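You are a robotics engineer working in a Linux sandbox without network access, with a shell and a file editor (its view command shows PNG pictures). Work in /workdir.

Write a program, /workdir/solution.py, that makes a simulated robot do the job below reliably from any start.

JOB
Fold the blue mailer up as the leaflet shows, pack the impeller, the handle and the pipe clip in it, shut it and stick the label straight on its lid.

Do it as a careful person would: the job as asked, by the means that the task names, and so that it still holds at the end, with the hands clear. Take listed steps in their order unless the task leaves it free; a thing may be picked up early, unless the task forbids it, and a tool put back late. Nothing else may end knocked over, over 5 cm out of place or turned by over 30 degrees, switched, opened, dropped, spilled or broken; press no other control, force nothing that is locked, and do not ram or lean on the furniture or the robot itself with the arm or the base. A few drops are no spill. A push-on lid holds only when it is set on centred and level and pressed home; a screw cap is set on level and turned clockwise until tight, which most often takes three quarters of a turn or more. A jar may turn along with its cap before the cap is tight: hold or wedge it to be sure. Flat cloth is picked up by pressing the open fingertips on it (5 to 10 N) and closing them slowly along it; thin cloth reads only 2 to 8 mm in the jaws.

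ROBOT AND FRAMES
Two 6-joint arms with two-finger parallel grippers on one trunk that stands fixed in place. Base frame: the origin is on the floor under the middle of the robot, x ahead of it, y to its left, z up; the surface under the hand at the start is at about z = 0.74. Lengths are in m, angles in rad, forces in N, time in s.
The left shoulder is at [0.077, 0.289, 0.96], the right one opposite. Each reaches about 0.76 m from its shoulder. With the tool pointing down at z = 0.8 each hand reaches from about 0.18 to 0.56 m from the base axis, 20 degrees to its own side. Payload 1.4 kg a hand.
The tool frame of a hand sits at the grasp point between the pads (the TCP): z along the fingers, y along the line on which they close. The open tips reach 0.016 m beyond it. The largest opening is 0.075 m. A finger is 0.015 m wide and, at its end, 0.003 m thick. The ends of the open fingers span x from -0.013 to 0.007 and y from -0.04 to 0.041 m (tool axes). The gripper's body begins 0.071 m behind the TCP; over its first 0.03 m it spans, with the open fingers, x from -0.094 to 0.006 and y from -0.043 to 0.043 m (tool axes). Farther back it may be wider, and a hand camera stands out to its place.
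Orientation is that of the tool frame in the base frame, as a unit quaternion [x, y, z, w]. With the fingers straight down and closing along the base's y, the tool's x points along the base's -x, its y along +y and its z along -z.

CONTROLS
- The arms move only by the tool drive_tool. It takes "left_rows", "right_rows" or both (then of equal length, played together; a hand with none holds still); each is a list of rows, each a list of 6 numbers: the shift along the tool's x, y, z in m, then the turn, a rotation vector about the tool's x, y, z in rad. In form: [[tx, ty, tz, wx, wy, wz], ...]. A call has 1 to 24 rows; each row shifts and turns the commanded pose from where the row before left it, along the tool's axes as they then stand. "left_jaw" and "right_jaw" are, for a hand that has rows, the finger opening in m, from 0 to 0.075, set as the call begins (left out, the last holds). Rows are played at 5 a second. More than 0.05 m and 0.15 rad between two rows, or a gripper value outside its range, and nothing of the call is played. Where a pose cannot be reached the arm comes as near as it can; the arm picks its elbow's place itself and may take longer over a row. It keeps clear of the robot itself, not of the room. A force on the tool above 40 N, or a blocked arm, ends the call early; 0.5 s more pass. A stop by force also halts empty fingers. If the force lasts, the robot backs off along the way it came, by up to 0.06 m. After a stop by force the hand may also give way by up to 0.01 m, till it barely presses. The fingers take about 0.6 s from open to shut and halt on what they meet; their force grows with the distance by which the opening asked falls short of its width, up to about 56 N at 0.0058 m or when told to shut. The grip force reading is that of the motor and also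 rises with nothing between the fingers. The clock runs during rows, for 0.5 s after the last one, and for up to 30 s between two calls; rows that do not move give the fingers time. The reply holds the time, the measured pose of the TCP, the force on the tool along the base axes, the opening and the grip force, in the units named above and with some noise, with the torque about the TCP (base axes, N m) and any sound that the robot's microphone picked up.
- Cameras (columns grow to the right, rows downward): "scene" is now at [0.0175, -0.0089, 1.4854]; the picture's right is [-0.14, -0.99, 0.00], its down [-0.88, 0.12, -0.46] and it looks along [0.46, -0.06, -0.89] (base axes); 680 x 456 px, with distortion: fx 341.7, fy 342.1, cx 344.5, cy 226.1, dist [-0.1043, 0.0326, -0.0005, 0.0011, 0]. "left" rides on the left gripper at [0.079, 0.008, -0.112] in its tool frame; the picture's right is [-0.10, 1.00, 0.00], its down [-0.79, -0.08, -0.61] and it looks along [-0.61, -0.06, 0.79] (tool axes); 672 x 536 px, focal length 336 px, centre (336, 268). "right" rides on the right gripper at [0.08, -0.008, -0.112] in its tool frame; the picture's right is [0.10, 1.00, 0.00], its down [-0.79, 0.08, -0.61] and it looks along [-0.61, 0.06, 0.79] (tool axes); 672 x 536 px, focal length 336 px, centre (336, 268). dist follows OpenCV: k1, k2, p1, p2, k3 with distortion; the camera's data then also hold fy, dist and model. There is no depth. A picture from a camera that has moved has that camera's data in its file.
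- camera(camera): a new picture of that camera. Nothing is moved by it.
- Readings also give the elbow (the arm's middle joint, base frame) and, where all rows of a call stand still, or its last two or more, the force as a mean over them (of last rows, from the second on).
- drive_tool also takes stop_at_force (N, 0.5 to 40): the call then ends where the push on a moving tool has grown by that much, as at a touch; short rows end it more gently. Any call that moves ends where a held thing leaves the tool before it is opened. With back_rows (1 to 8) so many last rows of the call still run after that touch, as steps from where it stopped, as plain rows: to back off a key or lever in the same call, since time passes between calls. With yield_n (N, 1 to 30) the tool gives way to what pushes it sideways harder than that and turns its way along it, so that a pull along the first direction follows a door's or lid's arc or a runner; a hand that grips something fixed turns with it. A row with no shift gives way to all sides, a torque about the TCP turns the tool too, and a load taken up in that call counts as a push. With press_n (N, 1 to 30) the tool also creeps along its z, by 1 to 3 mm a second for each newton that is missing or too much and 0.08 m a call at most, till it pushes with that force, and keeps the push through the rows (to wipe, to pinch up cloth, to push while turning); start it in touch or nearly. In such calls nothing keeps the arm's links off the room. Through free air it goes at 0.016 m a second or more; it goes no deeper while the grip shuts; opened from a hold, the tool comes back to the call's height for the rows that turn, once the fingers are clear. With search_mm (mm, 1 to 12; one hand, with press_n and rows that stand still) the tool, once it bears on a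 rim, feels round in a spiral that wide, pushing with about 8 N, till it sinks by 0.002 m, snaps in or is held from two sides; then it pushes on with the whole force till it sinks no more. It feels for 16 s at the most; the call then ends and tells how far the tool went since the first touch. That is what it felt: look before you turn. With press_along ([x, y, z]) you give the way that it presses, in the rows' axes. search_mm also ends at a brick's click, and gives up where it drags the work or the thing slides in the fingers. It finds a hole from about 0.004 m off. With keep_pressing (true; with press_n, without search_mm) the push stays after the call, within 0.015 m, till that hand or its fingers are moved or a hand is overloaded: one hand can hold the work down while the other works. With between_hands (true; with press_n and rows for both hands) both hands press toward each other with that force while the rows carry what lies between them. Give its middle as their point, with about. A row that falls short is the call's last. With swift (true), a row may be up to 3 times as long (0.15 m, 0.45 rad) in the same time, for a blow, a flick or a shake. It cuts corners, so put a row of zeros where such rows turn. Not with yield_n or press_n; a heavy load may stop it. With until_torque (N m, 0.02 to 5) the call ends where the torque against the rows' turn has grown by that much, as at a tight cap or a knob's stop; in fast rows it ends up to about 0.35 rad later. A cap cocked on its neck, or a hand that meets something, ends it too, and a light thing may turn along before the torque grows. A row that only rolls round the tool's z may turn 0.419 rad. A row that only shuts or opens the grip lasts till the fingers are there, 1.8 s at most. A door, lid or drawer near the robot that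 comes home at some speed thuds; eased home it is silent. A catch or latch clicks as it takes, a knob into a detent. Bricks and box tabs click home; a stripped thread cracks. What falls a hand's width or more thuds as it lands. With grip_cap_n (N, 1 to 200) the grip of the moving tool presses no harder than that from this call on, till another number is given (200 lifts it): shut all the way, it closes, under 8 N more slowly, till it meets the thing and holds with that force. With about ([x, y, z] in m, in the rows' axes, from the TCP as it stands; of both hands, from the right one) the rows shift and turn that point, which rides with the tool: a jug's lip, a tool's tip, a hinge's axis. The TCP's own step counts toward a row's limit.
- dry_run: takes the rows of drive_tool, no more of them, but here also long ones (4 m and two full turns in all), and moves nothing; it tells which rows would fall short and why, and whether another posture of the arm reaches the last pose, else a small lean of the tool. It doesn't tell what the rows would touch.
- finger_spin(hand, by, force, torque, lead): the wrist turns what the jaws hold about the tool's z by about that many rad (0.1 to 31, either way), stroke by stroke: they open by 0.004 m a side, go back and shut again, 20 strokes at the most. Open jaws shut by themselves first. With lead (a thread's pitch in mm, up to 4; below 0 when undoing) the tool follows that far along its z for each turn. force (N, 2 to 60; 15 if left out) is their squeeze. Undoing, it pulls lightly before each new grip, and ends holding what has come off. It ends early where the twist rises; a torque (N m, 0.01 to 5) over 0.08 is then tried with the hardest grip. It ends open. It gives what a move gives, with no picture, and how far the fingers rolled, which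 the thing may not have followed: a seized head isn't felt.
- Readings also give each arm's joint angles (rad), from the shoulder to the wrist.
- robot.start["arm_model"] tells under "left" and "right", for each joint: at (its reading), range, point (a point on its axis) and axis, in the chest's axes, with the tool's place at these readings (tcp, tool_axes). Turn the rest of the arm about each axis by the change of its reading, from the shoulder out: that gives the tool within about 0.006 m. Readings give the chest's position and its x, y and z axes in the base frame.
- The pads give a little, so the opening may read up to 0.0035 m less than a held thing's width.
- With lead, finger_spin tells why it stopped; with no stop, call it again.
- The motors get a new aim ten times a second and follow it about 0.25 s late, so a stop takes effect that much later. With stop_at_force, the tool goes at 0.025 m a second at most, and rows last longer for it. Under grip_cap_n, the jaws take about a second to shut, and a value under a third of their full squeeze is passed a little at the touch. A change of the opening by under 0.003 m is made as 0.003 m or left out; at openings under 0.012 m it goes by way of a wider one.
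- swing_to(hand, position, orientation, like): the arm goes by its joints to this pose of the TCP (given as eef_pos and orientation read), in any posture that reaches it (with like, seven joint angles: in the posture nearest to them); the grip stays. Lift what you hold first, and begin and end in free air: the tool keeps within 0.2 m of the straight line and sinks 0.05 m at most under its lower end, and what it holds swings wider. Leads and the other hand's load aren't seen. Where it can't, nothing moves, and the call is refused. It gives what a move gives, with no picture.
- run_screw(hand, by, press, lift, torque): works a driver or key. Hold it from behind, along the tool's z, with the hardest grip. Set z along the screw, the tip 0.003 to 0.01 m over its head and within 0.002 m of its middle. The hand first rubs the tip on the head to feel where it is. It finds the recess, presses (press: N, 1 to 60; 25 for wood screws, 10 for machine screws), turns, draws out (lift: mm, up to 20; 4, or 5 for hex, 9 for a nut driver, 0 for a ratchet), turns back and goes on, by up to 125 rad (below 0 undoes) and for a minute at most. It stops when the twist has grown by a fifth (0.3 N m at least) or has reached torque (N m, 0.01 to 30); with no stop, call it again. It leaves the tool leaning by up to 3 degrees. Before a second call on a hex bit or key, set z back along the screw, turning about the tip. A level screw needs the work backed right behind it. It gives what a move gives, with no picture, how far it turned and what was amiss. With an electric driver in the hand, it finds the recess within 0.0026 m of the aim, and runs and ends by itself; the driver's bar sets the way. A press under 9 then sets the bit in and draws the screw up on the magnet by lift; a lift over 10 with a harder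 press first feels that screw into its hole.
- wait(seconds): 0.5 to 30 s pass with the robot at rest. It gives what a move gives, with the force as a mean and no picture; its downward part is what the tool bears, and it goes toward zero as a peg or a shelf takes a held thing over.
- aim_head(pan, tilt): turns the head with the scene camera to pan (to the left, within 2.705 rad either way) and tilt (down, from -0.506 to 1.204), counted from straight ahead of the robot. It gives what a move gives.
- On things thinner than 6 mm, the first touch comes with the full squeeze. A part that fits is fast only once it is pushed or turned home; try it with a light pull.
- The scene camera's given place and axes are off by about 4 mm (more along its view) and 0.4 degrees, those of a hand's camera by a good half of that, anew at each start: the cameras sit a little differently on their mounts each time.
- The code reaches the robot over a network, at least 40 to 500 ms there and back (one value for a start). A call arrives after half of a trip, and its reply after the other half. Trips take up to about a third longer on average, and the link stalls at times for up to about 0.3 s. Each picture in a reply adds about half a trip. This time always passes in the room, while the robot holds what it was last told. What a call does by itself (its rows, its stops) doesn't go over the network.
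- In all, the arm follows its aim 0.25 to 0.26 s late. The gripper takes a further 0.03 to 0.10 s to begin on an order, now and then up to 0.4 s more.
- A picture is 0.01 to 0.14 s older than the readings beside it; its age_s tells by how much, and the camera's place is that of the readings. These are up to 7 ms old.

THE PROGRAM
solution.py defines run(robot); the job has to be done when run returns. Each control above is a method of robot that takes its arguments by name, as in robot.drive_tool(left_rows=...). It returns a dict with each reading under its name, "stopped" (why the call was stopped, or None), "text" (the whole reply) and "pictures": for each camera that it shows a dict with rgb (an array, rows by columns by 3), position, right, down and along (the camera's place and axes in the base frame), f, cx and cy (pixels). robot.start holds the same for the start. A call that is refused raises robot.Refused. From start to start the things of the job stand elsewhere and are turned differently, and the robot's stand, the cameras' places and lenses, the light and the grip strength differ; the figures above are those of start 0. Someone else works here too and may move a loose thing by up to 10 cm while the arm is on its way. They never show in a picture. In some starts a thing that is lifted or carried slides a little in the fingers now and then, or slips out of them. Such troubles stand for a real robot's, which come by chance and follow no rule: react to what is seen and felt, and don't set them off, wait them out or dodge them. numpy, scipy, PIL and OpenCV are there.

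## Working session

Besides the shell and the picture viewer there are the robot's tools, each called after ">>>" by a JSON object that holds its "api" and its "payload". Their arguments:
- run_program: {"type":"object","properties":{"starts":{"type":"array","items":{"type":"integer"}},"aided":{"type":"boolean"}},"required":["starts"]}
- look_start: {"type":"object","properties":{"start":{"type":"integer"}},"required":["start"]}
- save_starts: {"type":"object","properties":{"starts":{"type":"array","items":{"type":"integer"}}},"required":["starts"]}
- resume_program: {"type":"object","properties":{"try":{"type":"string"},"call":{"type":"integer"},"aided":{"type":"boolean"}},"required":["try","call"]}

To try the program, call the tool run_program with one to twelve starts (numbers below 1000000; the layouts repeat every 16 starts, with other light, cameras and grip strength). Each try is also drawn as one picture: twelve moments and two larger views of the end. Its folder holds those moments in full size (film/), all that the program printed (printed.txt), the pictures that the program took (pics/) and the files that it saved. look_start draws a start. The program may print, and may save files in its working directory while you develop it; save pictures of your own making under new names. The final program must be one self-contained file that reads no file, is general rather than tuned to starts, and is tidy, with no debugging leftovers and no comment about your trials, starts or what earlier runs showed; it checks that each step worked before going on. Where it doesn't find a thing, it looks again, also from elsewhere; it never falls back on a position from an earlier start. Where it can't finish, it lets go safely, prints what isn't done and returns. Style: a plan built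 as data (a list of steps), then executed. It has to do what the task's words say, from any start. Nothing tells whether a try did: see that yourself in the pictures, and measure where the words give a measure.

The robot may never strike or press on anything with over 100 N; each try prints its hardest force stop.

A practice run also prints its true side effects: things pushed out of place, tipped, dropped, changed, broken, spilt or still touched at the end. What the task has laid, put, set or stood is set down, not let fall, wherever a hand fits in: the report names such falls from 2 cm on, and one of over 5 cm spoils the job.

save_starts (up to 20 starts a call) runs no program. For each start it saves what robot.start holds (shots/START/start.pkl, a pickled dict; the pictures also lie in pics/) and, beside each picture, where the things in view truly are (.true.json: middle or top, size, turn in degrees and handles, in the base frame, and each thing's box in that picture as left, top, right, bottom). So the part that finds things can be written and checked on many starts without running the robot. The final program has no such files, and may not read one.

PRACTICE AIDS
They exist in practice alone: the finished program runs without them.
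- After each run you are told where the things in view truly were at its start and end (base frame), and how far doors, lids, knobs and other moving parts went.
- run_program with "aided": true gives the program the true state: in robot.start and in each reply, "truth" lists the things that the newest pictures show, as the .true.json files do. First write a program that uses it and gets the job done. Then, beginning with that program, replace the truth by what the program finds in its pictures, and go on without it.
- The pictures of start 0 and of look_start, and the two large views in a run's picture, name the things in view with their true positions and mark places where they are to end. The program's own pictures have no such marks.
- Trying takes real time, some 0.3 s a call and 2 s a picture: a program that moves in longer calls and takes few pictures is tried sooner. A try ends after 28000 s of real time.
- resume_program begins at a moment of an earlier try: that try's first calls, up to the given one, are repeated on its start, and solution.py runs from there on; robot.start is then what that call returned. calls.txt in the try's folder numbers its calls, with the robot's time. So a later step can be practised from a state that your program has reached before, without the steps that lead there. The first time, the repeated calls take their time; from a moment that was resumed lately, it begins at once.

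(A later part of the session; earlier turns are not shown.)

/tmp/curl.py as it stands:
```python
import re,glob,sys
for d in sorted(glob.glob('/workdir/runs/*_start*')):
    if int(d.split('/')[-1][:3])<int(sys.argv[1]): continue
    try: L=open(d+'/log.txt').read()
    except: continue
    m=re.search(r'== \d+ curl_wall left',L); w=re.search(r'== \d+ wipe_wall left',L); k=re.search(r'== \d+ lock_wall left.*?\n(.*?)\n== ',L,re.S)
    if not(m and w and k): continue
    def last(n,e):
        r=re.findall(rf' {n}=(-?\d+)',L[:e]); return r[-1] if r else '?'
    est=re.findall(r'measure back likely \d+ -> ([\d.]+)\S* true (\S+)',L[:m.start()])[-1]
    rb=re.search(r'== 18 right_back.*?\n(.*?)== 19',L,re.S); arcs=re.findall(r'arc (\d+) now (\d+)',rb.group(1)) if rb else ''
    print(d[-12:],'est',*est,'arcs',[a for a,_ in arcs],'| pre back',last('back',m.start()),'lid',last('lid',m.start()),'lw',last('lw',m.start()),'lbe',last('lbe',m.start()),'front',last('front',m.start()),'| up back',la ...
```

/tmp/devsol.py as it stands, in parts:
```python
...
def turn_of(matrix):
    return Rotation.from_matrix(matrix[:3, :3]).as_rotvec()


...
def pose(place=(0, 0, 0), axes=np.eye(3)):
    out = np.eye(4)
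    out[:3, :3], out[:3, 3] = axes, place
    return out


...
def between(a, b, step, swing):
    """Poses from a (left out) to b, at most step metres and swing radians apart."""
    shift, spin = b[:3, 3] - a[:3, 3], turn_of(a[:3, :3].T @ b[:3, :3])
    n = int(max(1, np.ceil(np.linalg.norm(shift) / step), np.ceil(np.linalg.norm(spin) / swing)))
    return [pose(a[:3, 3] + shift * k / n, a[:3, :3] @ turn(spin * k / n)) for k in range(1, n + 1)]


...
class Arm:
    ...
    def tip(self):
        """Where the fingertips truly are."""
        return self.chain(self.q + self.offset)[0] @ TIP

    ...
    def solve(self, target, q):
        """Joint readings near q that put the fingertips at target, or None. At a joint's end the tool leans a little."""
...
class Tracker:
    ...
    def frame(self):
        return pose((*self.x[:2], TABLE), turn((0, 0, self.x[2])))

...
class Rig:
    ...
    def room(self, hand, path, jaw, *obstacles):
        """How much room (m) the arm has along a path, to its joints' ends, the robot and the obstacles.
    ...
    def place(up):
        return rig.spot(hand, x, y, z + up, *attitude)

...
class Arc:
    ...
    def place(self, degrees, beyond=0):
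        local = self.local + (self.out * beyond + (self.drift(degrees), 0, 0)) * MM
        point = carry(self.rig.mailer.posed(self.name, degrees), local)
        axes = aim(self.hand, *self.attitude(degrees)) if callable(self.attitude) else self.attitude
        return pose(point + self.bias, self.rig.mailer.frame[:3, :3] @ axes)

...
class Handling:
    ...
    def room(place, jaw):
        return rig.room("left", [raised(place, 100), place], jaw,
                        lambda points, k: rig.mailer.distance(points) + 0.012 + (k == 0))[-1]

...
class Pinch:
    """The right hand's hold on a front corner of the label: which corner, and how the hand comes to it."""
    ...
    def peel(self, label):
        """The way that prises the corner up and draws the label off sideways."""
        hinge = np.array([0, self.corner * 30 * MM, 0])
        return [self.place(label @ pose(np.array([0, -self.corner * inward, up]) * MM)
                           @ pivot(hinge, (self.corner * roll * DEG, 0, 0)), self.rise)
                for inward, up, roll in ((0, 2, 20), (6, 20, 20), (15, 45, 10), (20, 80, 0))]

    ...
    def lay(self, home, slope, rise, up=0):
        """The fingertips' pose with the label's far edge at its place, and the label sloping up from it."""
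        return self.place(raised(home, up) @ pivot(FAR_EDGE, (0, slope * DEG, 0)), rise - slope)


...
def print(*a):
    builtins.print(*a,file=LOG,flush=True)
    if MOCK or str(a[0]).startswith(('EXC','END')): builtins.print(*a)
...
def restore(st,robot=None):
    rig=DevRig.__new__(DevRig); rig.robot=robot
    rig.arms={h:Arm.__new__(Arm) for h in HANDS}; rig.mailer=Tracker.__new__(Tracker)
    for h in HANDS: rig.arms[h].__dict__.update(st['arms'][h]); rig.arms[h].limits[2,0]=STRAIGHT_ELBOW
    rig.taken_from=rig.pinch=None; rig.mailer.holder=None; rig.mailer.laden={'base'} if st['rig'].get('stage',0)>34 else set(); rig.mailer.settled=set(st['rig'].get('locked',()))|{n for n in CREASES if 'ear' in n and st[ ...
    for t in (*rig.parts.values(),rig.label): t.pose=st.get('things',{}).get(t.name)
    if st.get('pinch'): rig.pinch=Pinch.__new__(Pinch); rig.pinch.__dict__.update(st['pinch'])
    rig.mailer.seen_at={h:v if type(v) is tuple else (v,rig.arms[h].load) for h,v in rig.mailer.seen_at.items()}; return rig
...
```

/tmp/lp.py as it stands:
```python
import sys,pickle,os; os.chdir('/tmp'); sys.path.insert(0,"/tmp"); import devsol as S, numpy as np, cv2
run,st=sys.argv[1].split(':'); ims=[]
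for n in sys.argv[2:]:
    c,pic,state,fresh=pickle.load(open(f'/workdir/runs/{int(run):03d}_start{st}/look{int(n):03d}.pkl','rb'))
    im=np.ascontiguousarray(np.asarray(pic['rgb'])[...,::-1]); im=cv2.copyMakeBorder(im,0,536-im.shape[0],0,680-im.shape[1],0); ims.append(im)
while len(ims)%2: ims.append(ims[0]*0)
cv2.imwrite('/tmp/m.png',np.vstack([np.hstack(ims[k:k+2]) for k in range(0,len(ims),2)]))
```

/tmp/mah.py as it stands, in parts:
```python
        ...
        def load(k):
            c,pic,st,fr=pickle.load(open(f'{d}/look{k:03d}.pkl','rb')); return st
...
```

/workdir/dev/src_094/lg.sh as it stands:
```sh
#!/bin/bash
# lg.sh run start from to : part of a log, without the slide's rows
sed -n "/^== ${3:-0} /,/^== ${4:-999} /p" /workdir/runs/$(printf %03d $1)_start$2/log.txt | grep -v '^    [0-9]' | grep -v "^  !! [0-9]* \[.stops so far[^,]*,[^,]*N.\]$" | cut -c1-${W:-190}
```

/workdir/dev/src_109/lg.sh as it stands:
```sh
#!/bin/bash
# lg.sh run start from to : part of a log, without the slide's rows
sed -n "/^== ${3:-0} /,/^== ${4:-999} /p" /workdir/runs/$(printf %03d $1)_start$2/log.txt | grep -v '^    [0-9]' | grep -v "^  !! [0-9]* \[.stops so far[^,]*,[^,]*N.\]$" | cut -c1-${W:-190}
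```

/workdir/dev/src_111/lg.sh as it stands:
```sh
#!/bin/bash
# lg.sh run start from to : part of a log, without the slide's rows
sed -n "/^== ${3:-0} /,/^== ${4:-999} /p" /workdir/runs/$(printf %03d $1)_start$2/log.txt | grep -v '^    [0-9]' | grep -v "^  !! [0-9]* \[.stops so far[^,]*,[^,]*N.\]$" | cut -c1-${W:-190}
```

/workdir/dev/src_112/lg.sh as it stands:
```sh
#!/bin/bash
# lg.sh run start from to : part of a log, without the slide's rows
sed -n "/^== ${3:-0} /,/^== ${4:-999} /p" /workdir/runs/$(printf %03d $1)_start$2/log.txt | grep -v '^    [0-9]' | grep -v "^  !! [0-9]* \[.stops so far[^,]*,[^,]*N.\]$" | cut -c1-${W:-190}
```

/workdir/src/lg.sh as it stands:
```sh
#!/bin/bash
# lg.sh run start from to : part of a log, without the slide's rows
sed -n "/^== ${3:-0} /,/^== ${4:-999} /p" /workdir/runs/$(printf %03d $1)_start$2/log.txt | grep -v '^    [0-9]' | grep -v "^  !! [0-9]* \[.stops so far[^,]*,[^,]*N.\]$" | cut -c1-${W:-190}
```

```bash
cd /workdir/src; W=200 ./lg.sh 120 236 38 52 | grep -v "^  \(seen\|near\|over\)" | head -120; python3 /tmp/curl.py 120
```

```text
== 38 pack impeller @462 t=932
  gripped [1.4 2.1 0.2] j51.2/21 T[444. 403. 748.] y10 t1  #473 
  down [-1.3  1.8  0.9] j51.2/21 T[ -4. -29.  16.] y9 t12  #483 
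  packed True 0.78 T[ -5. -32.  11.] y9 t0 e[18.   6.2] #486 box(418,53,-2) e(7,6,1) 
== 39 pack handle @487 t=976
  gripped [-1.  -0.4  1.3] j10.2/26 T[552. 408. 748.] y98 t0  #501 
  check 50 7 276 715 0.91 #507 box(421,2,5) e(8,7,1) back=90 lid=1
  look506 left 51/138 jump 50 agree 0.98
EXC 39 @507 the mailer has been moved ['pack', 'look', 'look']
Trouble in packing the handle: the mailer has been moved.
  !! 515 ['heard: thud']
stock front90/? back90/? lid2/? tuck0/? lo89/89.6 lt89/92.5 li89/? lfe89/89.5 lbe89/? lw6/6.1 ro89/? rt90/? ri89/? rfe89/? rbe89/? rw1/0.1 #520 box(421,2,5) e(8,6,1) 
held #532 r:[-55.7 -26.8  39. ] F[-2  0 13] j2.2/55 box(421,1,5) e(8,6,0) 
carried #535 r:[-57.  -25.2  40.5] F[-1 -1 12] j2.2/56 box(418,54,-1) e(7,6,0) 
== 39 pack handle @541 t=1081
  gripped [2.5 2.6 1.1] j10.2/28 T[207. 344. 748.] y168 t180  #553 
  !! 555 ['stopped in row 6 (left hand): the held thing left the tool; the commanded pose is now the measured one']
EXC 39 @556 the move was cut short: stopped in row 6 (left hand): the held thing left the tool; the commanded pose is now  ['pack', 'shelve', 'move']
Trouble in packing the handle: the move was cut short: stopped in row 6 (left hand): the held thing left the tool; the commanded pose is now the measured one.
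stock front88/? back90/? lid2/0.6 tuck-1/0.9 lo89/89.6 lt90/92.5 li89/86.9 lfe89/89.5 lbe89/89.5 lw6/6.1 ro89/? rt90/? ri89/? rfe89/? rbe89/? rw-1/? #572 
== 39 pack handle @572 t=1142
  gripped [1.3 2.8 1.9] j10.2/25 T[243. 343. 748.] y170 t180  #584 
  down [0.7 0.7 2.2] j10.2/25 T[452. 397. 749.] y-81 t179  #590 
  shelved 0.94 T[453. 397. 748.] y-81 t180 e[-1.1 14.4] #593 
  gripped [5.6 1.4 2.4] j10.2/29 T[461. 398. 748.] y-82 t180  #604 
  down [-1.7  1.1 -0.4] j10.2/29 T[32. -4. 17.] y88 t154  #615 
  packed True 0.85 T[32. -5. 11.] y89 t180 e[5.7 2.6] #618 box(418,54,-1) e(6,7,1) 
== 40 pack pipe clip @619 t=1226
  gripped [0.1 0.3 0.7] j39.0/20 T[340. 413. 748.] y-174 t0  #631 
  down [-1.6 -0.3  0.4] j39.0/20 T[-8. 31. 15.] y89 t10  #642 
  packed True 0.71 T[-9. 32. 11.] y90 t0 e[8.9 5.5] #645 
== 41 fetch @646 t=1276
== 42 grip_wall left @646 t=1276
wall gripped #653 l:[-27.   83.   48.8] F[ 2 -2  0] j9.3/17 box(418,50,-1) e(6,9,1) li=89
== 43 fold_tuck right @655 t=1288
  look659 right 44/63 jump 6 agree 0.80
level #663 r:[ 31.8 -50.6 183.2] F[-2 -2  6] j2.2/56 box(418,50,0,t1) e(6,9,1) lid=-6 tuck=99
  measure tuck likely 52 -> 56.6+-1.0 true ? #670 box(417,50,0) e(8,8,1) lid=-1
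== 44 fold_wing right @670 t=1324
  arc 94 now 78 b-12 shift[-25.   17.5 -10.1] #682 r:[ 24.6 -88.9 122.6] F[ 4 -8  5] j0.0/43 box(403,47,-6) e(15,9,4) lid=14 rw=25
  backed #684 r:[  31.4 -103.7  123.5] F[-2  0  2] j0.0/42 lid=7 rw=16
  measure right wing likely 41 -> 9.2+-0.7 true 9.4 #687 box(404,47,-5) e(11,8,2) lid=0 rw=9 tuck=49
  arc 156 now 155 b-1 shift[-0.2  1.3  0. ] #703 r:[ 29.8 -37.7 115.3] F[-5 -3  3] j0.0/43 box(408,48,-3) e(8,7,0) lid=-2 rw=147
  backed #705 r:[  14.6 -103.7  113.5] F[-3  0  1] j0.0/43 rw=88
  measure right wing likely 90 -> 86.0+-1.1 true 87.6 #708 
  arc 163 now 163 b-1 shift[-3.1 -0.8 -1.1] #719 r:[ 38.8 -34.4 118. ] F[-6 -2  2] j0.0/42 box(408,48,-2) e(9,8,0) rw=162
  backed #721 r:[  22.  -103.   118.9] F[-4  0  1] j0.0/43 rw=97
  measure right wing likely 94 -> 95.0+-1.4 true 96.7 #724 
== 45 let_wall_go left @724 t=1447
== 46 grip_wall right @727 t=1454
wall gripped #734 r:[-23.4 -80.1  51.9] F[2 3 1] j9.3/19 box(408,54,-3) e(8,2,2) 
== 47 fold_wing left @736 t=1468
  strayed left [  1.1 -23.1  16.1 -37.5 -23.   34.3] [-0.4  4.5 -1.6] #738 box(408,54,-2) e(7,3,1) lt=90
  trimmed [ 0.1 -0.4  0.1] #743 
  arc 156 now 155 b1 shift[ 1.4 -1.   2.2] #756 l:[ 32.4  36.1 115.8] F[-4  2  2] j0.0/40 box(405,53,-2) e(6,7,1) lw=155
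  backed #758 l:[ 17.2 102.3 116.6] F[-3 -3  1] j0.0/40 lw=93
  measure left wing likely 90 -> 92.3+-1.4 true 92.7 #761 
== 48 park left @761 t=1519
== 49 turn_to_shut @762 t=1525
carried #765 r:[-20.6 -86.7  52.1] F[-6  1 16] j9.3/18 box(386,9,29) e(6,6,1) lid=-1 ri=90
== 50 let_wall_go right @765 t=1529
  !! 766 ['stopped in row 2 (right hand): the force on the tool passed its limit at 40 N (the readings are from after the stop); the commanded pose is now the measured one']
EXC 50 @767 the move was cut short: stopped in row 2 (right hand): the force on the tool passed its limit at 40 N (the rea ['let_wall_go', 'move', 'play']
Trouble in folding the left wing: the move was cut short: stopped in row 2 (right hand): the force on the tool passed its limit at 40 N (the readings are from after the stop); the commanded pose is no
stock front89/? back90/? lid1/? tuck46/48.6 lo89/89.6 lt90/90.4 li89/89.0 lfe89/? lbe89/89.5 lw91/92.5 ro90/? rt90/? ri89/? rfe89/? rbe89/? rw98/? #783 box(382,5,26) e(9,6,2) 
== 46 grip_wall right @783 t=1567
wall gripped #790 r:[-25.3 -84.8  48.6] F[-3  0  0] j9.3/18 box(382,2,27) e(9,9,1) front=90 rt=89
== 47 fold_wing left @792 t=1581
== 48 park left @792 t=1581
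== 49 turn_to_shut @793 t=1583
carried #796 r:[-25.  -84.   48.5] F[-2  0 13] j9.3/18 box(386,9,28) e(8,7,1) 
== 50 let_wall_go right @796 t=1586
== 51 pin_box right @799 t=1593
near #807 r:[  1.9 -85.4  69.4] F[ 0  0 -2] j18.2/0 box(375,6,25) e(12,6,1) 
pinned #809 r:[  0.7 -88.4  61.7] F[-4 -1 14] j19.2/5 
== 52 shut_lid left @809 t=1608
s/120_start0 est 86.9 87.7 arcs ['92'] | pre back 88 lid 3 lw 6 lbe 83 front 88 | up back 85 lw 6 | wiped back 85 front 88 lt 99 li 60 | seats 1 2
120_start217 est 84.4 84.9 arcs ['92'] | pre back 85 lid 1 lw 7 lbe 82 front 88 | up back 83 lw 7 | wiped back 84 front 88 lt 94 li 66 | seats 1 1
120_start218 est 85.4 85.8 arcs ['92'] | pre back 86 lid -0 lw 10 lbe 88 front 87 | up back 86 lw 10 | wiped back 86 front 87 lt 99 li 62 | seats 1 1
120_start221 est 84.8 85.4 arcs ['92'] | pre back 85 lid 1 lw 6 lbe 83 front 88 | up back 83 lw 6 | wiped back 85 front 88 lt 97 li 63 | seats 1 1
120_start229 est 86.3 84.9 arcs ['92'] | pre back 85 lid 1 lw 7 lbe 82 front 89 | up back 82 lw 7 | wiped back 84 front 89 lt 92 li 68 | seats 1 1
120_start232 est 85.9 86.7 arcs ['86'] | pre back 87 lid -0 lw 7 lbe 90 front 88 | up back 87 lw 7 | wiped back 87 front 88 lt 100 li 61 | seats 1 1
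120_start233 est 86.9 86.9 arcs ['92'] | pre back 87 lid 3 lw 7 lbe 83 front 88 | up back 85 lw 7 | wiped back 85 front 88 lt 98 li 61 | seats 1 1
120_start235 est 83.3 83.8 arcs ['92'] | pre back 84 lid -0 lw 6 lbe 85 front 86 | up back 84 lw 6 | wiped back 85 front 87 lt 95 li 64 | seats 1 1
120_start236 est 83.6 84.2 arcs ['92'] | pre back 84 lid 2 lw 6 lbe 83 front 88 | up back 84 lw 6 | wiped back 84 front 88 lt 94 li 67 | seats 1 1
120_start241 est 86.1 87.0 arcs ['92'] | pre back 87 lid -0 lw 6 lbe 90 front 87 | up back 87 lw 6 | wiped back 87 front 87 lt 100 li 61 | seats 1 1
120_start242 est 86.6 87.6 arcs ['92'] | pre back 88 lid -0 lw 6 lbe 86 front 88 | up back 88 lw 6 | wiped back 88 front 88 lt 100 li 60 | seats 1 1
120_start244 est 86.8 88.0 arcs ['92'] | pre back 88 lid -0 lw 6 lbe 94 front 86 | up back 88 lw 6 | wiped back 88 front 87 lt 99 li 61 | seats 1 1
```

```bash
cd /workdir/runs/120_start236; ls | head -20 | tr '\n' ' '; echo; sed -n '500,522p;763,770p' calls.txt | cut -c1-260; cat printed.txt | cut -c1-200
```

```text
calls.txt ck0.pkl ck108.pkl ck134.pkl ck152.pkl ck195.pkl ck205.pkl ck209.pkl ck235.pkl ck253.pkl ck263.pkl ck274.pkl ck28.pkl ck295.pkl ck314.pkl ck327.pkl ck338.pkl ck339.pkl ck347.pkl ck356.pkl 
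500 994.1 s drive_tool
501 998.4 s drive_tool
502 1000.2 s drive_tool
503 1005.9 s drive_tool
504 1010.3 s drive_tool
505 1011.4 s drive_tool
506 1011.5 s camera
507 1012.0 s camera
508 1014.5 s drive_tool
509 1020.0 s drive_tool
510 1021.1 s drive_tool
511 1022.3 s drive_tool
512 1023.2 s swing_to
513 1024.0 s swing_to
514 1024.2 s camera
515 1029.8 s drive_tool
516 1030.0 s camera
517 1035.6 s drive_tool
518 1040.7 s drive_tool
519 1040.8 s camera
520 1046.1 s drive_tool
521 1047.3 s drive_tool
522 1052.4 s drive_tool
763 1527.5 s drive_tool
764 1528.9 s drive_tool
765 1529.1 s camera
766 1530.2 s drive_tool
767 1531.2 s drive_tool
768 1532.9 s drive_tool
769 1535.5 s drive_tool
770 1537.8 s drive_tool
EXC 39 @507 the mailer has been moved ['pack', 'look', 'look']
EXC 39 @556 the move was cut short: stopped in row 6 (left hand): the held thing left the tool; the commanded pose is now  ['pack', 'shelve', 'move']
EXC 50 @767 the move was cut short: stopped in row 2 (right hand): the force on the tool passed its limit at 40 N (the rea ['let_wall_go', 'move', 'play']
END 56 956
```

```bash
cd /workdir/src; cat b_arm.py; sed -n '736,746p;797,802p' ../runs/120_start235/calls.txt | cut -c1-250
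```

```text
# ---------------------------------------------------------------- arms

JOINTS = [0, 1, 3, 4, 5, 6]
CHEST = np.array([0, 0, 0.96])
TIP = pose((0.002, 0, 0.016))
PALM = pose((0.006, 0, -0.068))
STIFFNESS = np.array([80, 80, 80, 10, 10, 10.0])
LAG_UP = np.array([5.7, 15, 12, 8, 9.5, 11.5]) * 1e-3
LAG_DOWN = np.array([-5.7, -21, -14, -13, -10.5, -10.5]) * 1e-3
MOST_GIVE = 0.135
STRAIGHT_ELBOW = 0.3
LEVER = np.array([0.35, 0.4, 0.4, 0.24, 0.18, 0.05])
FINGER = ((0.017, (-0.004, 0.008), (0, 0.004)), (-0.055, (-0.094, 0.009), (0, 0.025)))
HAND = np.array([(x, y, -0.078, 0.013) for x in (-0.083, -0.057, -0.031, -0.005) for y in (-0.032, 0, 0.032)]
                + [(-0.044, 0, -0.115, 0.032), (0.085, 0, -0.122, 0.033), (0.03, 0, -0.125, 0.015)])
ELBOW = np.array([(x, y, z) for x, y in ((-0.035, 0), (0.05, -0.09), (0.1, -0.07), (0.06, 0.02)) for z in (-0.048, 0.048)])
PLINTH = np.array([0.16, 0.848])


class Arm:
    """Kinematics of one arm, and the commands that make up for its soft, rubbing joints."""

    def __init__(self, hand, start):
        model = start["arm_model"][hand]
        self.hand = hand
        self.home = np.array(model["at"])[JOINTS]
        self.limits = np.array(model["range"])[JOINTS]
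        self.limits[2, 0] = STRAIGHT_ELBOW
        self.points = np.array(model["point"])[JOINTS] + CHEST
        self.axes = np.array(model["axis"])[JOINTS]
        self.axes /= np.linalg.norm(self.axes, axis=1)[:, None]
        u, _, v = np.linalg.svd(np.array(model["tool_axes"]).T)
        self.tool = pose(np.array(model["tcp"]) + CHEST, u @ v)
        self.offset = np.zeros(6)
        self.lag_up, self.lag_down = LAG_UP, LAG_DOWN
        self.read(start)
        self.resync()

    def resync(self):
        self.sent, self.wanted = self.q.copy(), self.q.copy()
        self.way, self.load = np.zeros(6), np.zeros(6)

    def chain(self, q):
        """The TCP's pose, and a point and the axis of each joint."""
        m, points, axes = np.eye(4), [], []
        for point, axis, angle in zip(self.points, self.axes, q - self.home):
            points.append(carry(m, point))
            axes.append(m[:3, :3] @ axis)
            m = m @ pivot(point, axis * angle)
        return m @ self.tool, np.array(points), np.array(axes)

    def jacobian(self, q, at=np.eye(4)):
        m, points, axes = self.chain(q)
        m = m @ at
        return m, np.vstack([np.cross(axes, m[:3, 3] - points).T, axes.T])

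    def read(self, reply):
        q = np.array(reply[self.hand + "_joint angles"])[JOINTS]
        m, jac = self.jacobian(q)
        miss = reply[self.hand + "_eef_pos"] - m[:3, 3]
        self.q = q + jac[:3].T @ np.linalg.solve(jac[:3] @ jac[:3].T + 0.03 * np.eye(3), miss)
        self.force = np.array(reply[self.hand + "_force"])
        self.jaw = reply[self.hand + "_gripper_width"]
        self.squeeze = reply[self.hand + "_grasp_force"]

    @property
    def tip(self):
        """Where the fingertips truly are."""
        return self.chain(self.q + self.offset)[0] @ TIP

    @property
    def goal(self):
        """Where the fingertips were last meant to be."""
        return self.chain(self.wanted + self.offset)[0] @ TIP

    def solve(self, target, q):
        """Joint readings near q that put the fingertips at target, or None. At a joint's end the tool leans a little."""
        low, high = (self.limits + [0.06, -0.06]).T
        for k in range(50):
            weight = np.repeat([1, 0.2 if k < 12 else 0.015], 3)
            m, jac = self.jacobian(q + self.offset, TIP)
            miss = np.r_[target[:3, 3] - m[:3, 3], turn_of(target[:3, :3] @ m[:3, :3].T)]
            if np.linalg.norm(weight * miss) < 3e-5 and k < 12:
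                return q
            jac, free = weight[:, None] * jac, np.ones(6)
            for _ in range(2):
                step = np.linalg.solve((jac * free).T @ (jac * free) + 1e-5 * np.eye(6), (jac * free).T @ (weight * miss))
                free *= ~(((q <= low) & (step < 0)) | ((q >= high) & (step > 0)))
            if k > 12 and np.abs(step).max() < 1e-3:
                break
            q = np.clip(q + step * min(1, 0.4 / np.abs(step).max()), low, high)
        return q if np.linalg.norm(miss[:3]) < 1.5 * MM and np.linalg.norm(miss[3:]) < 16 * DEG else None

    def posture(self, target, q=None):
        """Joint readings that put the fingertips exactly at target, found from q or else from scratch, or None."""
        out = target[:3, 3] - self.points[0]
        guesses = [(-SIGN[self.hand] * np.arctan2(out[1], out[0]), 0.5, 1.5, 1.0, 1.57, roll) for roll in (0, 1.4, -1.4)]
        weight = np.repeat([1, 0.2], 3)
        for q in np.array(guesses if q is None else [q]):
            last = np.inf
            for k in range(25):
                m, jac = self.jacobian(q + self.offset, TIP)
                miss, jac = weight * np.r_[(target - m)[:3, 3], turn_of(target @ inverse(m))], weight[:, None] * jac
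                if np.linalg.norm(miss) < 3e-4:
                    return q
                if k > 4 and np.linalg.norm(miss) > 0.9 * last:
                    break
                step, last = np.linalg.solve(jac.T @ jac + 1e-4 * np.eye(6), jac.T @ miss), np.linalg.norm(miss)
                q = np.clip(q + step * min(1, 0.6 / np.abs(step).max()), *(self.limits + [0.06, -0.06]).T)
        return None

    def commands(self, path, forces, contact=TIP):
        """Joint commands that take the fingertips along the path while the hand pushes with the given forces."""
        q, way, out = self.wanted, self.way, []
        for target, force in zip(path, forces):
            before, q = q, self.solve(target, q)
            if q is None:
                raise Trouble(f"the {self.hand} hand can't reach {np.round(target[:3, 3], 3).tolist()}")
            way = np.where(np.abs(q - before) > 4e-4, np.sign(q - before), way)
            lag = (self.lag_up * (1 + way) + self.lag_down * (1 - way)) / 2
            jac = self.jacobian(q, contact)[1][:3]
            load = jac.T @ force / STIFFNESS
            load /= max(1, np.linalg.norm(jac @ load) / MOST_GIVE)
            out.append(np.clip(q + lag + load, *(self.limits + [0.02, -0.02]).T))
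        self.wanted, self.way, self.load = q, way, load
        return out

    def learn(self, before):
        """Note how far each joint trailed, and turn back those that ran too far."""
        lag, miss = self.sent - self.load - self.q, self.wanted - self.q
        slid = (miss * self.way > 0) | ((self.q - before) * self.way > 0.0015)
        up = np.clip(lag, LAG_UP - 0.012, LAG_UP + 0.015)
        down = np.clip(lag, LAG_DOWN - 0.015, LAG_DOWN + 0.012)
        self.lag_up = np.where(slid & (self.way > 0), up, self.lag_up)
        self.lag_down = np.where(slid & (self.way < 0), down, self.lag_down)
        self.way = np.where(np.abs(miss) * LEVER > 0.0004, np.sign(miss), self.way)

    def has_strayed(self):
        """Whether the hand is off its goal, with joints that rest farther from their command than friction explains."""
        lag, miss = self.sent - self.load - self.q, inverse(self.goal) @ self.tip
        is_off = np.linalg.norm(miss[:3, 3]) > 2.5 * MM or np.linalg.norm(turn_of(miss)) > 3 * DEG
        return is_off and np.maximum(lag - LAG_UP, LAG_DOWN - lag).max() > 0.022

    def spring(self, q, miss):
        """The push of fingertips that are kept off their aim by miss."""
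        jac = self.jacobian(q, TIP)[1][:3]
        return np.linalg.solve(jac @ (jac / STIFFNESS).T, miss)

    def shortfall(self):
        """By how much the fingertips push harder than was allowed for."""
        return self.spring(self.q, (self.goal - self.tip)[:3, 3])

    def step(self, a, b):
        m = inverse(self.chain(a)[0]) @ self.chain(b)[0]
        return np.r_[m[:3, 3], turn_of(m)]

    def balls(self, q, jaw):
        """Middles and radii of balls that stand for the arm and the hand, but for the fingertips."""
        m, points, axes = self.chain(q + self.offset)
        fingers = [(0.004 - k * 1.25 * d, s * (jaw / 2 + 0.2 * d), 0.016 - d, 0.003 + 0.07 * d)
                   for d in (0.025, 0.04, 0.055, 0.07) for k in (0, 0.33, 0.67, 1) for s in (1, -1)]
        hand = np.vstack([fingers, HAND])
        links = [np.linspace(a, b, n) for a, b, n in zip(points[1:], points[2:], (6, 8, 3, 3))]
        links = np.vstack(links + [points[k] + np.outer((1, -1), axes[k]) * 0.027 for k in (3, 4)])
        return np.vstack([carry(m, hand[:, :3]), links]), np.r_[hand[:, 3], np.full(len(links), 0.037)]

    def hulls(self):
        """Corner points of the convex parts of the hand and the arm."""
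        m, points, axes = self.chain(self.q + self.offset)
        parts = [[(x, s * (self.jaw / 2 + y), z) for z, xs, ys in FINGER for x in xs for y in ys] for s in (1, -1)]
        half = max(0.046, self.jaw / 2 + 0.026)
        parts.append([(x, y, z) for x in (-0.094, 0.01) for y in (-half, half) for z in (-0.1, -0.053)])
        parts = [carry(m, np.array(part)) for part in parts]
        ball = np.array([(x, y, z) for x in (-1, 1) for y in (-1, 1) for z in (-1, 1)]) * 0.033
        ends = [carry(m, np.array([-0.044, 0, -0.1])), *points[:0:-1]]
        parts += [np.vstack([a + ball, b + ball]) for a, b in zip(ends, ends[1:])]
        along = (points[3] - points[2]) / np.linalg.norm(points[3] - points[2])
        parts.append(np.vstack([points[2] + ELBOW @ [along, np.cross(axes[2], along), axes[2]], points[3] + ball]))
        lens = carry(m, np.array([0.085, 0, -0.12]))
        return parts, np.vstack([lens + 0.7 * ball, ends[0] + 0.5 * ball])



736 1480.7 s drive_tool
737 1480.8 s camera
738 1484.3 s drive_tool
739 1485.4 s drive_tool
740 1485.5 s camera
741 1486.8 s drive_tool
742 1487.7 s swing_to
743 1488.5 s drive_tool
744 1489.4 s swing_to
745 1491.1 s drive_tool
746 1493.7 s drive_tool
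797 1592.8 s drive_tool
798 1593.0 s camera
799 1595.2 s drive_tool
800 1596.3 s drive_tool
801 1597.4 s drive_tool
802 1599.8 s drive_tool
```

```bash
cd /workdir/src; cat a_geom.py | sed -n 1,95p; cp ../solution.py /tmp/devsol.py; cat > /tmp/wd.py <<'E'
import sys,pickle,os; os.chdir('/tmp'); sys.path.insert(0,'/tmp'); import devsol as S, numpy as np
c,pic,st,fr=pickle.load(open('/workdir/runs/120_start236/look507.pkl','rb'))
rig=S.restore(st); arm=rig.arms['left']
print('jaw',arm.jaw,'tip',arm.tip[:3,3],'q',arm.q.round(2).tolist()); print('from',rig.taken_from[:3,3]*1e3, rig.taken_from[:3,:3].round(2).tolist())
height=max(90,(arm.tip[2,3]-S.TABLE)/S.MM); print(height)
T=[S.pose((*p[:2,3],S.TABLE+height*S.MM),p[:3,:3]) for p in (arm.tip,rig.taken_from)]
path=S.between(T[0],T[1],0.025,6*S.DEG); q=arm.wanted
for p in path:
    q=arm.solve(p,q); print(None if q is None else q.round(2).tolist())
    if q is None: break
print(arm.limits.round(2).tolist())
E
python3 /tmp/wd.py
```

```text
"""Fold the blue mailer, pack the three parts, shut it and stick the label on its lid."""
import re
from contextlib import suppress
from functools import partial
from itertools import product

import cv2
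import numpy as np
from scipy.ndimage import map_coordinates
from scipy.spatial.distance import cdist
from scipy.spatial.transform import Rotation

DEG = np.pi / 180
MM = 0.001
TABLE = 0.74
UP = np.array([0, 0, 1.0])
HANDS = ("left", "right")
SIGN = {"left": 1, "right": -1}
OTHER = {"left": "right", "right": "left"}


class Trouble(Exception):
    """A step did not go as it should."""


class Slipped(Trouble):
    """Something left the fingers during a move."""


class Blocked(Trouble):
    """An arm trailed too far behind its command."""


# ---------------------------------------------------------------- poses

def turn(vector):
    return cv2.Rodrigues(np.array(vector, float))[0]


def turn_of(matrix):
    return Rotation.from_matrix(matrix[:3, :3]).as_rotvec()


def about(axis, degrees):
    return turn(np.eye(3)["xyz".index(axis)] * degrees * DEG)


def pose(place=(0, 0, 0), axes=np.eye(3)):
    out = np.eye(4)
    out[:3, :3], out[:3, 3] = axes, place
    return out


def inverse(m):
    return pose(-m[:3, :3].T @ m[:3, 3], m[:3, :3].T)


def carry(m, points):
    return points @ m[:3, :3].T + m[:3, 3]


def pivot(point, vector):
    return pose(point, turn(vector)) @ pose(-point)


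def aim(hand, heading=0, lean=0, side=0):
    """Tool axes, mirrored for the left hand. At zero the fingers point down and close along y.

    heading turns the hand inward, lean points the fingers along the heading, side points them
    across it (inward at heading 0). Degrees."""
    s = -SIGN[hand]
    return about("z", s * heading) @ about("x", s * side) @ about("y", -lean) @ np.diag([-1.0, 1, -1])


def between(a, b, step, swing):
    """Poses from a (left out) to b, at most step metres and swing radians apart."""
    shift, spin = b[:3, 3] - a[:3, 3], turn_of(a[:3, :3].T @ b[:3, :3])
    n = int(max(1, np.ceil(np.linalg.norm(shift) / step), np.ceil(np.linalg.norm(spin) / swing)))
    return [pose(a[:3, 3] + shift * k / n, a[:3, :3] @ turn(spin * k / n)) for k in range(1, n + 1)]


def off_by(a, b):
    """How far two poses are apart over the table, in millimetres and degrees."""
    change = inverse(b) @ a
    return np.linalg.norm(change[:2, 3]) / MM, abs(turn_of(change)[2]) / DEG


def sin(degrees):
    return np.sin(degrees * DEG)


def cos(degrees):
    return np.cos(degrees * DEG)


jaw 0.0102 tip [0.4 0.1 0.8] q [0.68, 0.36, 2.07, 0.13, 1.52, -0.99]
from [539.1 424.  740. ] [[0.15, -0.99, -0.05], [-0.93, -0.16, 0.34], [-0.34, 0.0, -0.94]]
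93.5065972087521
[0.63, 0.34, 2.08, 0.15, 1.45, -1.13]
[0.58, 0.33, 2.09, 0.19, 1.39, -1.27]
[0.53, 0.33, 2.08, 0.24, 1.34, -1.41]
[0.48, 0.33, 2.07, 0.29, 1.29, -1.56]
[0.43, 0.34, 2.05, 0.36, 1.24, -1.71]
[0.38, 0.35, 2.01, 0.43, 1.21, -1.86]
[0.34, 0.37, 1.98, 0.51, 1.2, -2.0]
[0.33, 0.37, 1.97, 0.53, 1.24, -2.0]
[0.32, 0.38, 1.94, 0.56, 1.29, -2.0]
None
[[-2.58, 3.02], [-1.54, 2.06], [0.3, 3.05], [-1.54, 1.54], [0.03, 3.11], [-2.06, 2.06]]
```

```bash
cd /workdir/runs; grep -h "^pinch " */log.txt -H 2>/dev/null | head -0; for d in 1{11,13,19,20}_start*; do s=${d##*start}; echo "$((s%16)) $d $(grep -m1 '^pinch ' $d/log.txt | cut -c1-70) oor=$(sed -n '/== 54/,$p' $d/log.txt | grep -c 'out of reach')"; done | sort -n | cut -c1-120; cat /tmp/pinch.py
```

```text
0 113_start224 pinch 9.0 corner 1 rise 30 30 z [10.  0.  0.] x [ 0. 10. -0.] #716  oor=0
0 120_start0 pinch 9.0 corner 1 rise 30 30 z [10.  0.  0.] x [ 0. 10. -0.] #738  oor=0
1 111_start161 pinch 9.0 corner 1 rise 30 30 z [10.  0.  0.] x [ 0. 10. -0.] #728  oor=0
1 119_start225 pinch 9.0 corner 1 rise 30 30 z [10.  0.  0.] x [ 0. 10. -0.] #747  oor=0
1 120_start241 pinch 9.0 corner 1 rise 30 30 z [10.  0.  0.] x [ 0. 10. -0.] #756  oor=0
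2 111_start162 pinch 4.5 corner 1 rise 60 30 z [ 8.7 -5.   0. ] x [-5.  -8.7 -0. ] #7 oor=0
2 119_start226 pinch 4.5 corner 1 rise 60 30 z [ 8.7 -5.   0. ] x [-5.  -8.7 -0. ] #7 oor=0
2 120_start242 pinch 4.5 corner 1 rise 60 30 z [ 8.7 -5.   0. ] x [-5.  -8.7 -0. ] #7 oor=0
3 111_start163 pinch 5.4 corner -1 rise 30 30 z [ 9.7 -2.6  0. ] x [ 2.6  9.7 -0. ] # oor=0
3 113_start227 pinch 7.2 corner -1 rise 30 30 z [ 9.7 -2.6  0. ] x [ 2.6  9.7 -0. ] # oor=0
3 113_start243 pinch 7.2 corner -1 rise 30 30 z [ 9.7 -2.6  0. ] x [ 2.6  9.7 -0. ] # oor=0
4 111_start164 pinch 6.8 corner 1 rise 45 30 z [9.7 2.6 0. ] x [-2.6  9.7 -0. ] #714  oor=0
4 119_start228 pinch 6.8 corner 1 rise 45 30 z [9.7 2.6 0. ] x [-2.6  9.7 -0. ] #760  oor=0
4 120_start244 pinch 6.8 corner 1 rise 45 30 z [9.7 2.6 0. ] x [-2.6  9.7 -0. ] #852  oor=0
5 111_start165 pinch 9.0 corner 1 rise 30 30 z [10.  0.  0.] x [ 0. 10. -0.] #752  oor=0
5 113_start213 pinch 9.0 corner 1 rise 30 30 z [10.  0.  0.] x [ 0. 10. -0.] #743  oor=0
5 119_start229 pinch 9.0 corner 1 rise 30 30 z [10.  0.  0.] x [ 0. 10. -0.] #767  oor=0
5 120_start229 pinch 9.0 corner 1 rise 30 30 z [10.  0.  0.] x [ 0. 10. -0.] #743  oor=0
6 111_start166 pinch 7.5 corner 1 rise 30 30 z [ 9.7 -2.6  0. ] x [-2.6 -9.7 -0. ] #7 oor=0
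6 113_start214 pinch 7.5 corner 1 rise 45 30 z [10.  0.  0.] x [  0. -10.  -0.] #767  oor=0
6 119_start230 pinch 7.5 corner 1 rise 45 30 z [10.  0.  0.] x [  0. -10.  -0.] #760  oor=0
7 111_start167 pinch 9.0 corner 1 rise 30 30 z [10.  0.  0.] x [ 0. 10. -0.] #720  oor=0
7 113_start215 pinch 8.6 corner 1 rise 30 30 z [10.  0.  0.] x [ 0. 10. -0.] #734  oor=0
7 119_start231 pinch 9.0 corner 1 rise 30 30 z [10.  0.  0.] x [ 0. 10. -0.] #730  oor=0
8 111_start168 pinch 6.0 corner 1 rise 60 30 z [10.  0.  0.] x [ 0. 10. -0.] #781  oor=0
8 113_start216 pinch 6.0 corner 1 rise 60 30 z [10.  0.  0.] x [ 0. 10. -0.] #795  oor=0
8 119_start232 pinch 6.0 corner 1 rise 60 30 z [10.  0.  0.] x [ 0. 10. -0.] #793  oor=0
8 120_start232 pinch 6.0 corner 1 rise 60 30 z [10.  0.  0.] x [ 0. 10. -0.] #744  oor=0
9 111_start169 pinch 8.8 corner 1 rise 30 30 z [10.  0.  0.] x [  0. -10.  -0.] #729  oor=0
9 119_start233 pinch 9.0 corner 1 rise 30 30 z [10.  0.  0.] x [  0. -10.  -0.] #672  oor=0
9 120_start217 pinch 9.0 corner 1 rise 30 30 z [10.  0.  0.] x [  0. -10.  -0.] #666  oor=0
9 120_start233 pinch 9.0 corner 1 rise 30 30 z [10.  0.  0.] x [  0. -10.  -0.] #703  oor=0
10 111_start170 pinch 9.0 corner 1 rise 30 30 z [10.  0.  0.] x [ 0. 10. -0.] #754  oor=0
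10 119_start234 pinch 9.0 corner 1 rise 30 30 z [10.  0.  0.] x [ 0. 10. -0.] #777  oor=0
10 120_start218 pinch 9.0 corner 1 rise 30 30 z [10.  0.  0.] x [ 0. 10. -0.] #893  oor=0
11 113_start219 pinch -7.0 corner 1 rise 60 30 z [ 8.7 -5.   0. ] x [-5.  -8.7 -0. ] # oor=0
11 120_start235 pinch -6.6 corner 1 rise 60 30 z [ 8.7 -5.   0. ] x [-5.  -8.7 -0. ] # oor=9
12 113_start220 pinch 7.5 corner 1 rise 45 30 z [10.  0.  0.] x [ 0. 10. -0.] #755  oor=0
12 120_start236 pinch 7.5 corner 1 rise 45 30 z [10.  0.  0.] x [ 0. 10. -0.] #853  oor=0
13 111_start173 pinch 9.0 corner 1 rise 30 30 z [10.  0.  0.] x [ 0. 10. -0.] #798  oor=0
13 119_start237 pinch 9.0 corner 1 rise 30 30 z [10.  0.  0.] x [ 0. 10. -0.] #709  oor=0
13 120_start221 pinch 9.0 corner 1 rise 30 30 z [10.  0.  0.] x [ 0. 10. -0.] #723  oor=0
14 113_start222 pinch 8.2 corner 1 rise 30 30 z [9.7 2.6 0. ] x [-2.6  9.7 -0. ] #715  oor=0
14 119_start238 pinch 8.2 corner 1 rise 30 30 z [9.7 2.6 0. ] x [-2.6  9.7 -0. ] #829  oor=0
15 111_start175 pinch 7.5 corner 1 rise 30 30 z [8.7 5.  0. ] x [-5.   8.7 -0. ] #847  oor=0
15 113_start223 pinch 7.5 corner 1 rise 45 30 z [10.  0.  0.] x [ 0. 10. -0.] #841  oor=0
15 113_start239 pinch 7.5 corner 1 rise 30 30 z [ 8.7 -5.   0. ] x [-5.  -8.7 -0. ] #9 oor=0
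15 119_start255 pinch 7.4 corner 1 rise 30 30 z [ 8.7 -5.   0. ] x [-5.  -8.7 -0. ] #8 oor=0
import re,glob,sys,numpy as np
for d in sorted(glob.glob('/workdir/runs/*_start*')):
    if int(d.split('/')[-1][:3])<int(sys.argv[1]): continue
    try: L=open(d+'/log.txt').read()
    except: continue
    for m in re.finditer(r'^pinch \S+ corner (\S+) rise (\d+).*?\n((?:(?!^pinch |^==).*\n)*)',L,re.M):
        b=m.group(3); r=np.radians(int(m.group(2))); lab=re.findall(r'  label (\S+) \[([^\]]*)\]',b); sh=re.search(r'^shut \[([^\]]*)\].* t(\d+) z\[\S+ (\S+)\]',b,re.M); at=re.search(r'^at \[([^\]]*)\]',b,re.M)
        f=lambda s:np.array(s.split(),float)
        print(d[-12:],int(d.split('start')[1])%16,'c',m.group(1),'rise',m.group(2),'fits',[s for s,_ in lab],'2nd',lab[1][1] if len(lab)>1 else '', 'cross at %.1f'%(f(at.group(1))[0]-f(at.group(1))[2]*np.tan(r)) if at else '','shut %.1f'%(f(sh.group(1))[0]-f(sh.group(1))[2]*np.tan(r)) if sh else '',sh and sh.group(3))
```

```bash
cd /workdir/runs/120_start236; ls look7[2-6]*; python3 /tmp/lp.py 120:236 729 736 765 759 2>&1 | tail -2
```

```text
look724.pkl
look730.pkl
look736.pkl
look744.pkl
look761.pkl
look765.pkl
                                  ~~~~^^^^^^^^^^^^^^^^^^^^^^^^^^^^^^^^^^^^^^^^^^^^^^^^^^^^^^^^^^^^^^^^^^^^^
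FileNotFoundError: [Errno 2] No such file or directory: '/workdir/runs/120_start236/look729.pkl'
```

```bash
cd /workdir/runs/120_start236; python3 /tmp/lp.py 120:236 730 736 761 765; cd /workdir/src; cat > /tmp/pp.py <<'E'
import sys,pickle,os,glob; os.chdir('/tmp'); sys.path.insert(0,'/tmp'); import devsol as S, numpy as np
from itertools import product; from functools import partial
c,pic,st,fr=pickle.load(open(sys.argv[1],'rb'))
rig=S.restore(st); label=rig.label.pose; home=rig.mailer.frame@S.LABEL_HOME
print((label[:3,3]*1e3).round(), S.turn_of(label)/S.DEG)
out=[]
for corner,skew,flip,rise in product((1,-1),(0,-15,15,-30,30,-45,45,-60,60),(-1,1),(30,45,60,70)):
    p=S.Pinch(corner,skew,flip,rise); path=[p.place(label,rise,25),p.place(label,rise),*p.peel(label)]
    r=rig.room('right',path,p.jaw,partial(S.to_feeder,rig))
    r2=max((rig.room('right',[p.lay(home,k,k,40),p.lay(home,16,k),p.lay(home,16,k)@S.pose((0,0,-0.045))],14)[-1],k) for k in (30,45,60))
    first=r[r>-1]
    out.append((round(float(r[-1])*1e3,1),corner,skew,flip,rise,(r*1e3).round(1).tolist(),round(float(r2[0])*1e3,1),r2[1]))
out.sort(key=lambda o:-min(x for x in o[5] if x>-999) if o[5][0]>-999 else 999)
for o in out[:22]: print(o)
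E
python3 /tmp/pp.py /workdir/runs/120_start235/look737.pkl; grep -n "def to_feeder" -A14 *.py
```

```text
[ 189. -280.  815.] [  0.    0.  -28.5]
(11.3, 1, -45, -1, 70, [23.6, 18.7, 16.4, 16.4, 16.4, 11.3], -1000.0, 60)
(10.3, 1, -45, -1, 60, [14.4, 12.4, 10.3, 10.3, 10.3, 10.3], -1000.0, 60)
(9.7, 1, -30, -1, 70, [17.4, 11.6, 9.7, 9.7, 9.7, 9.7], 30.0, 45)
(3.1, 1, -15, -1, 70, [11.9, 5.4, 3.1, 3.1, 3.1, 3.1], 30.0, 60)
(3.0, 1, -45, -1, 45, [4.0, 4.0, 3.0, 3.0, 3.0, 3.0], -1000.0, 60)
(-1000.0, 1, -45, -1, 30, [2.7, 2.7, 2.7, 2.7, 2.7, -1000.0], -1000.0, 60)
(0.9, 1, -30, -1, 60, [6.0, 0.9, 0.9, 0.9, 0.9, 0.9], 30.0, 45)
(-1000.0, 1, -60, -1, 70, [0.4, 0.4, 0.4, 0.4, 0.4, -1000.0], -1000.0, 60)
(-1000.0, 1, -15, -1, 60, [-0.2, -1000.0, -1000.0, -1000.0, -1000.0, -1000.0], 30.0, 60)
(-1000.0, 1, 0, -1, 70, [6.3, -0.8, -1000.0, -1000.0, -1000.0, -1000.0], 30.0, 60)
(-1000.0, 1, 0, -1, 60, [-6.1, -1000.0, -1000.0, -1000.0, -1000.0, -1000.0], 30.0, 60)
(-1000.0, -1, -60, -1, 70, [-6.4, -1000.0, -1000.0, -1000.0, -1000.0, -1000.0], -1000.0, 60)
(-1000.0, 1, 15, -1, 70, [0.5, -7.1, -1000.0, -1000.0, -1000.0, -1000.0], 30.0, 60)
(-1000.0, 1, 30, -1, 70, [-7.3, -1000.0, -1000.0, -1000.0, -1000.0, -1000.0], 30.0, 60)
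(-1000.0, 1, 15, -1, 60, [-10.5, -1000.0, -1000.0, -1000.0, -1000.0, -1000.0], 30.0, 60)
(-1000.0, -1, 0, -1, 70, [-10.6, -1000.0, -1000.0, -1000.0, -1000.0, -1000.0], 30.0, 60)
(-1000.0, -1, 0, 1, 70, [-10.7, -1000.0, -1000.0, -1000.0, -1000.0, -1000.0], 30.0, 45)
(-1000.0, -1, -60, -1, 60, [-11.2, -1000.0, -1000.0, -1000.0, -1000.0, -1000.0], -1000.0, 60)
(-1000.0, 1, 15, 1, 70, [-12.3, -1000.0, -1000.0, -1000.0, -1000.0, -1000.0], 29.5, 30)
(-1000.0, -1, 15, -1, 70, [-12.8, -1000.0, -1000.0, -1000.0, -1000.0, -1000.0], 30.0, 60)
(-1000.0, -1, -45, -1, 70, [-14.0, -1000.0, -1000.0, -1000.0, -1000.0, -1000.0], 30.0, 45)
(-1000.0, 1, -30, -1, 45, [-14.6, -1000.0, -1000.0, -1000.0, -1000.0, -1000.0], 30.0, 45)
g_shove.py:12:def to_feeder(rig, points, k=0):
g_shove.py-13-    local = carry(inverse(rig.label.pose), points) - ((OVERHANG + 60) * MM, 0, -0.05)
g_shove.py-14-    return np.linalg.norm(np.maximum(np.abs(local) - (0.06, 0.06, 0.05), 0), axis=1)
g_shove.py-15-
g_shove.py-16-
g_shove.py-17-def wide_of_robot(points, k):
g_shove.py-18-    """The distance from the robot's plinth, less what the arm gives when it presses."""
g_shove.py-19-    return np.linalg.norm(np.maximum(points[:, ::2] - PLINTH - (0, 0.02), 0), axis=1) - 0.015
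g_shove.py-20-
g_shove.py-21-
g_shove.py-22-def on_card(rig, point):
g_shove.py-23-    return rig.mailer.distance(carry(rig.mailer.frame, np.multiply([point], MM)))[0] < 0.005
g_shove.py-24-
g_shove.py-25-
g_shove.py-26-def footing(rig):
```

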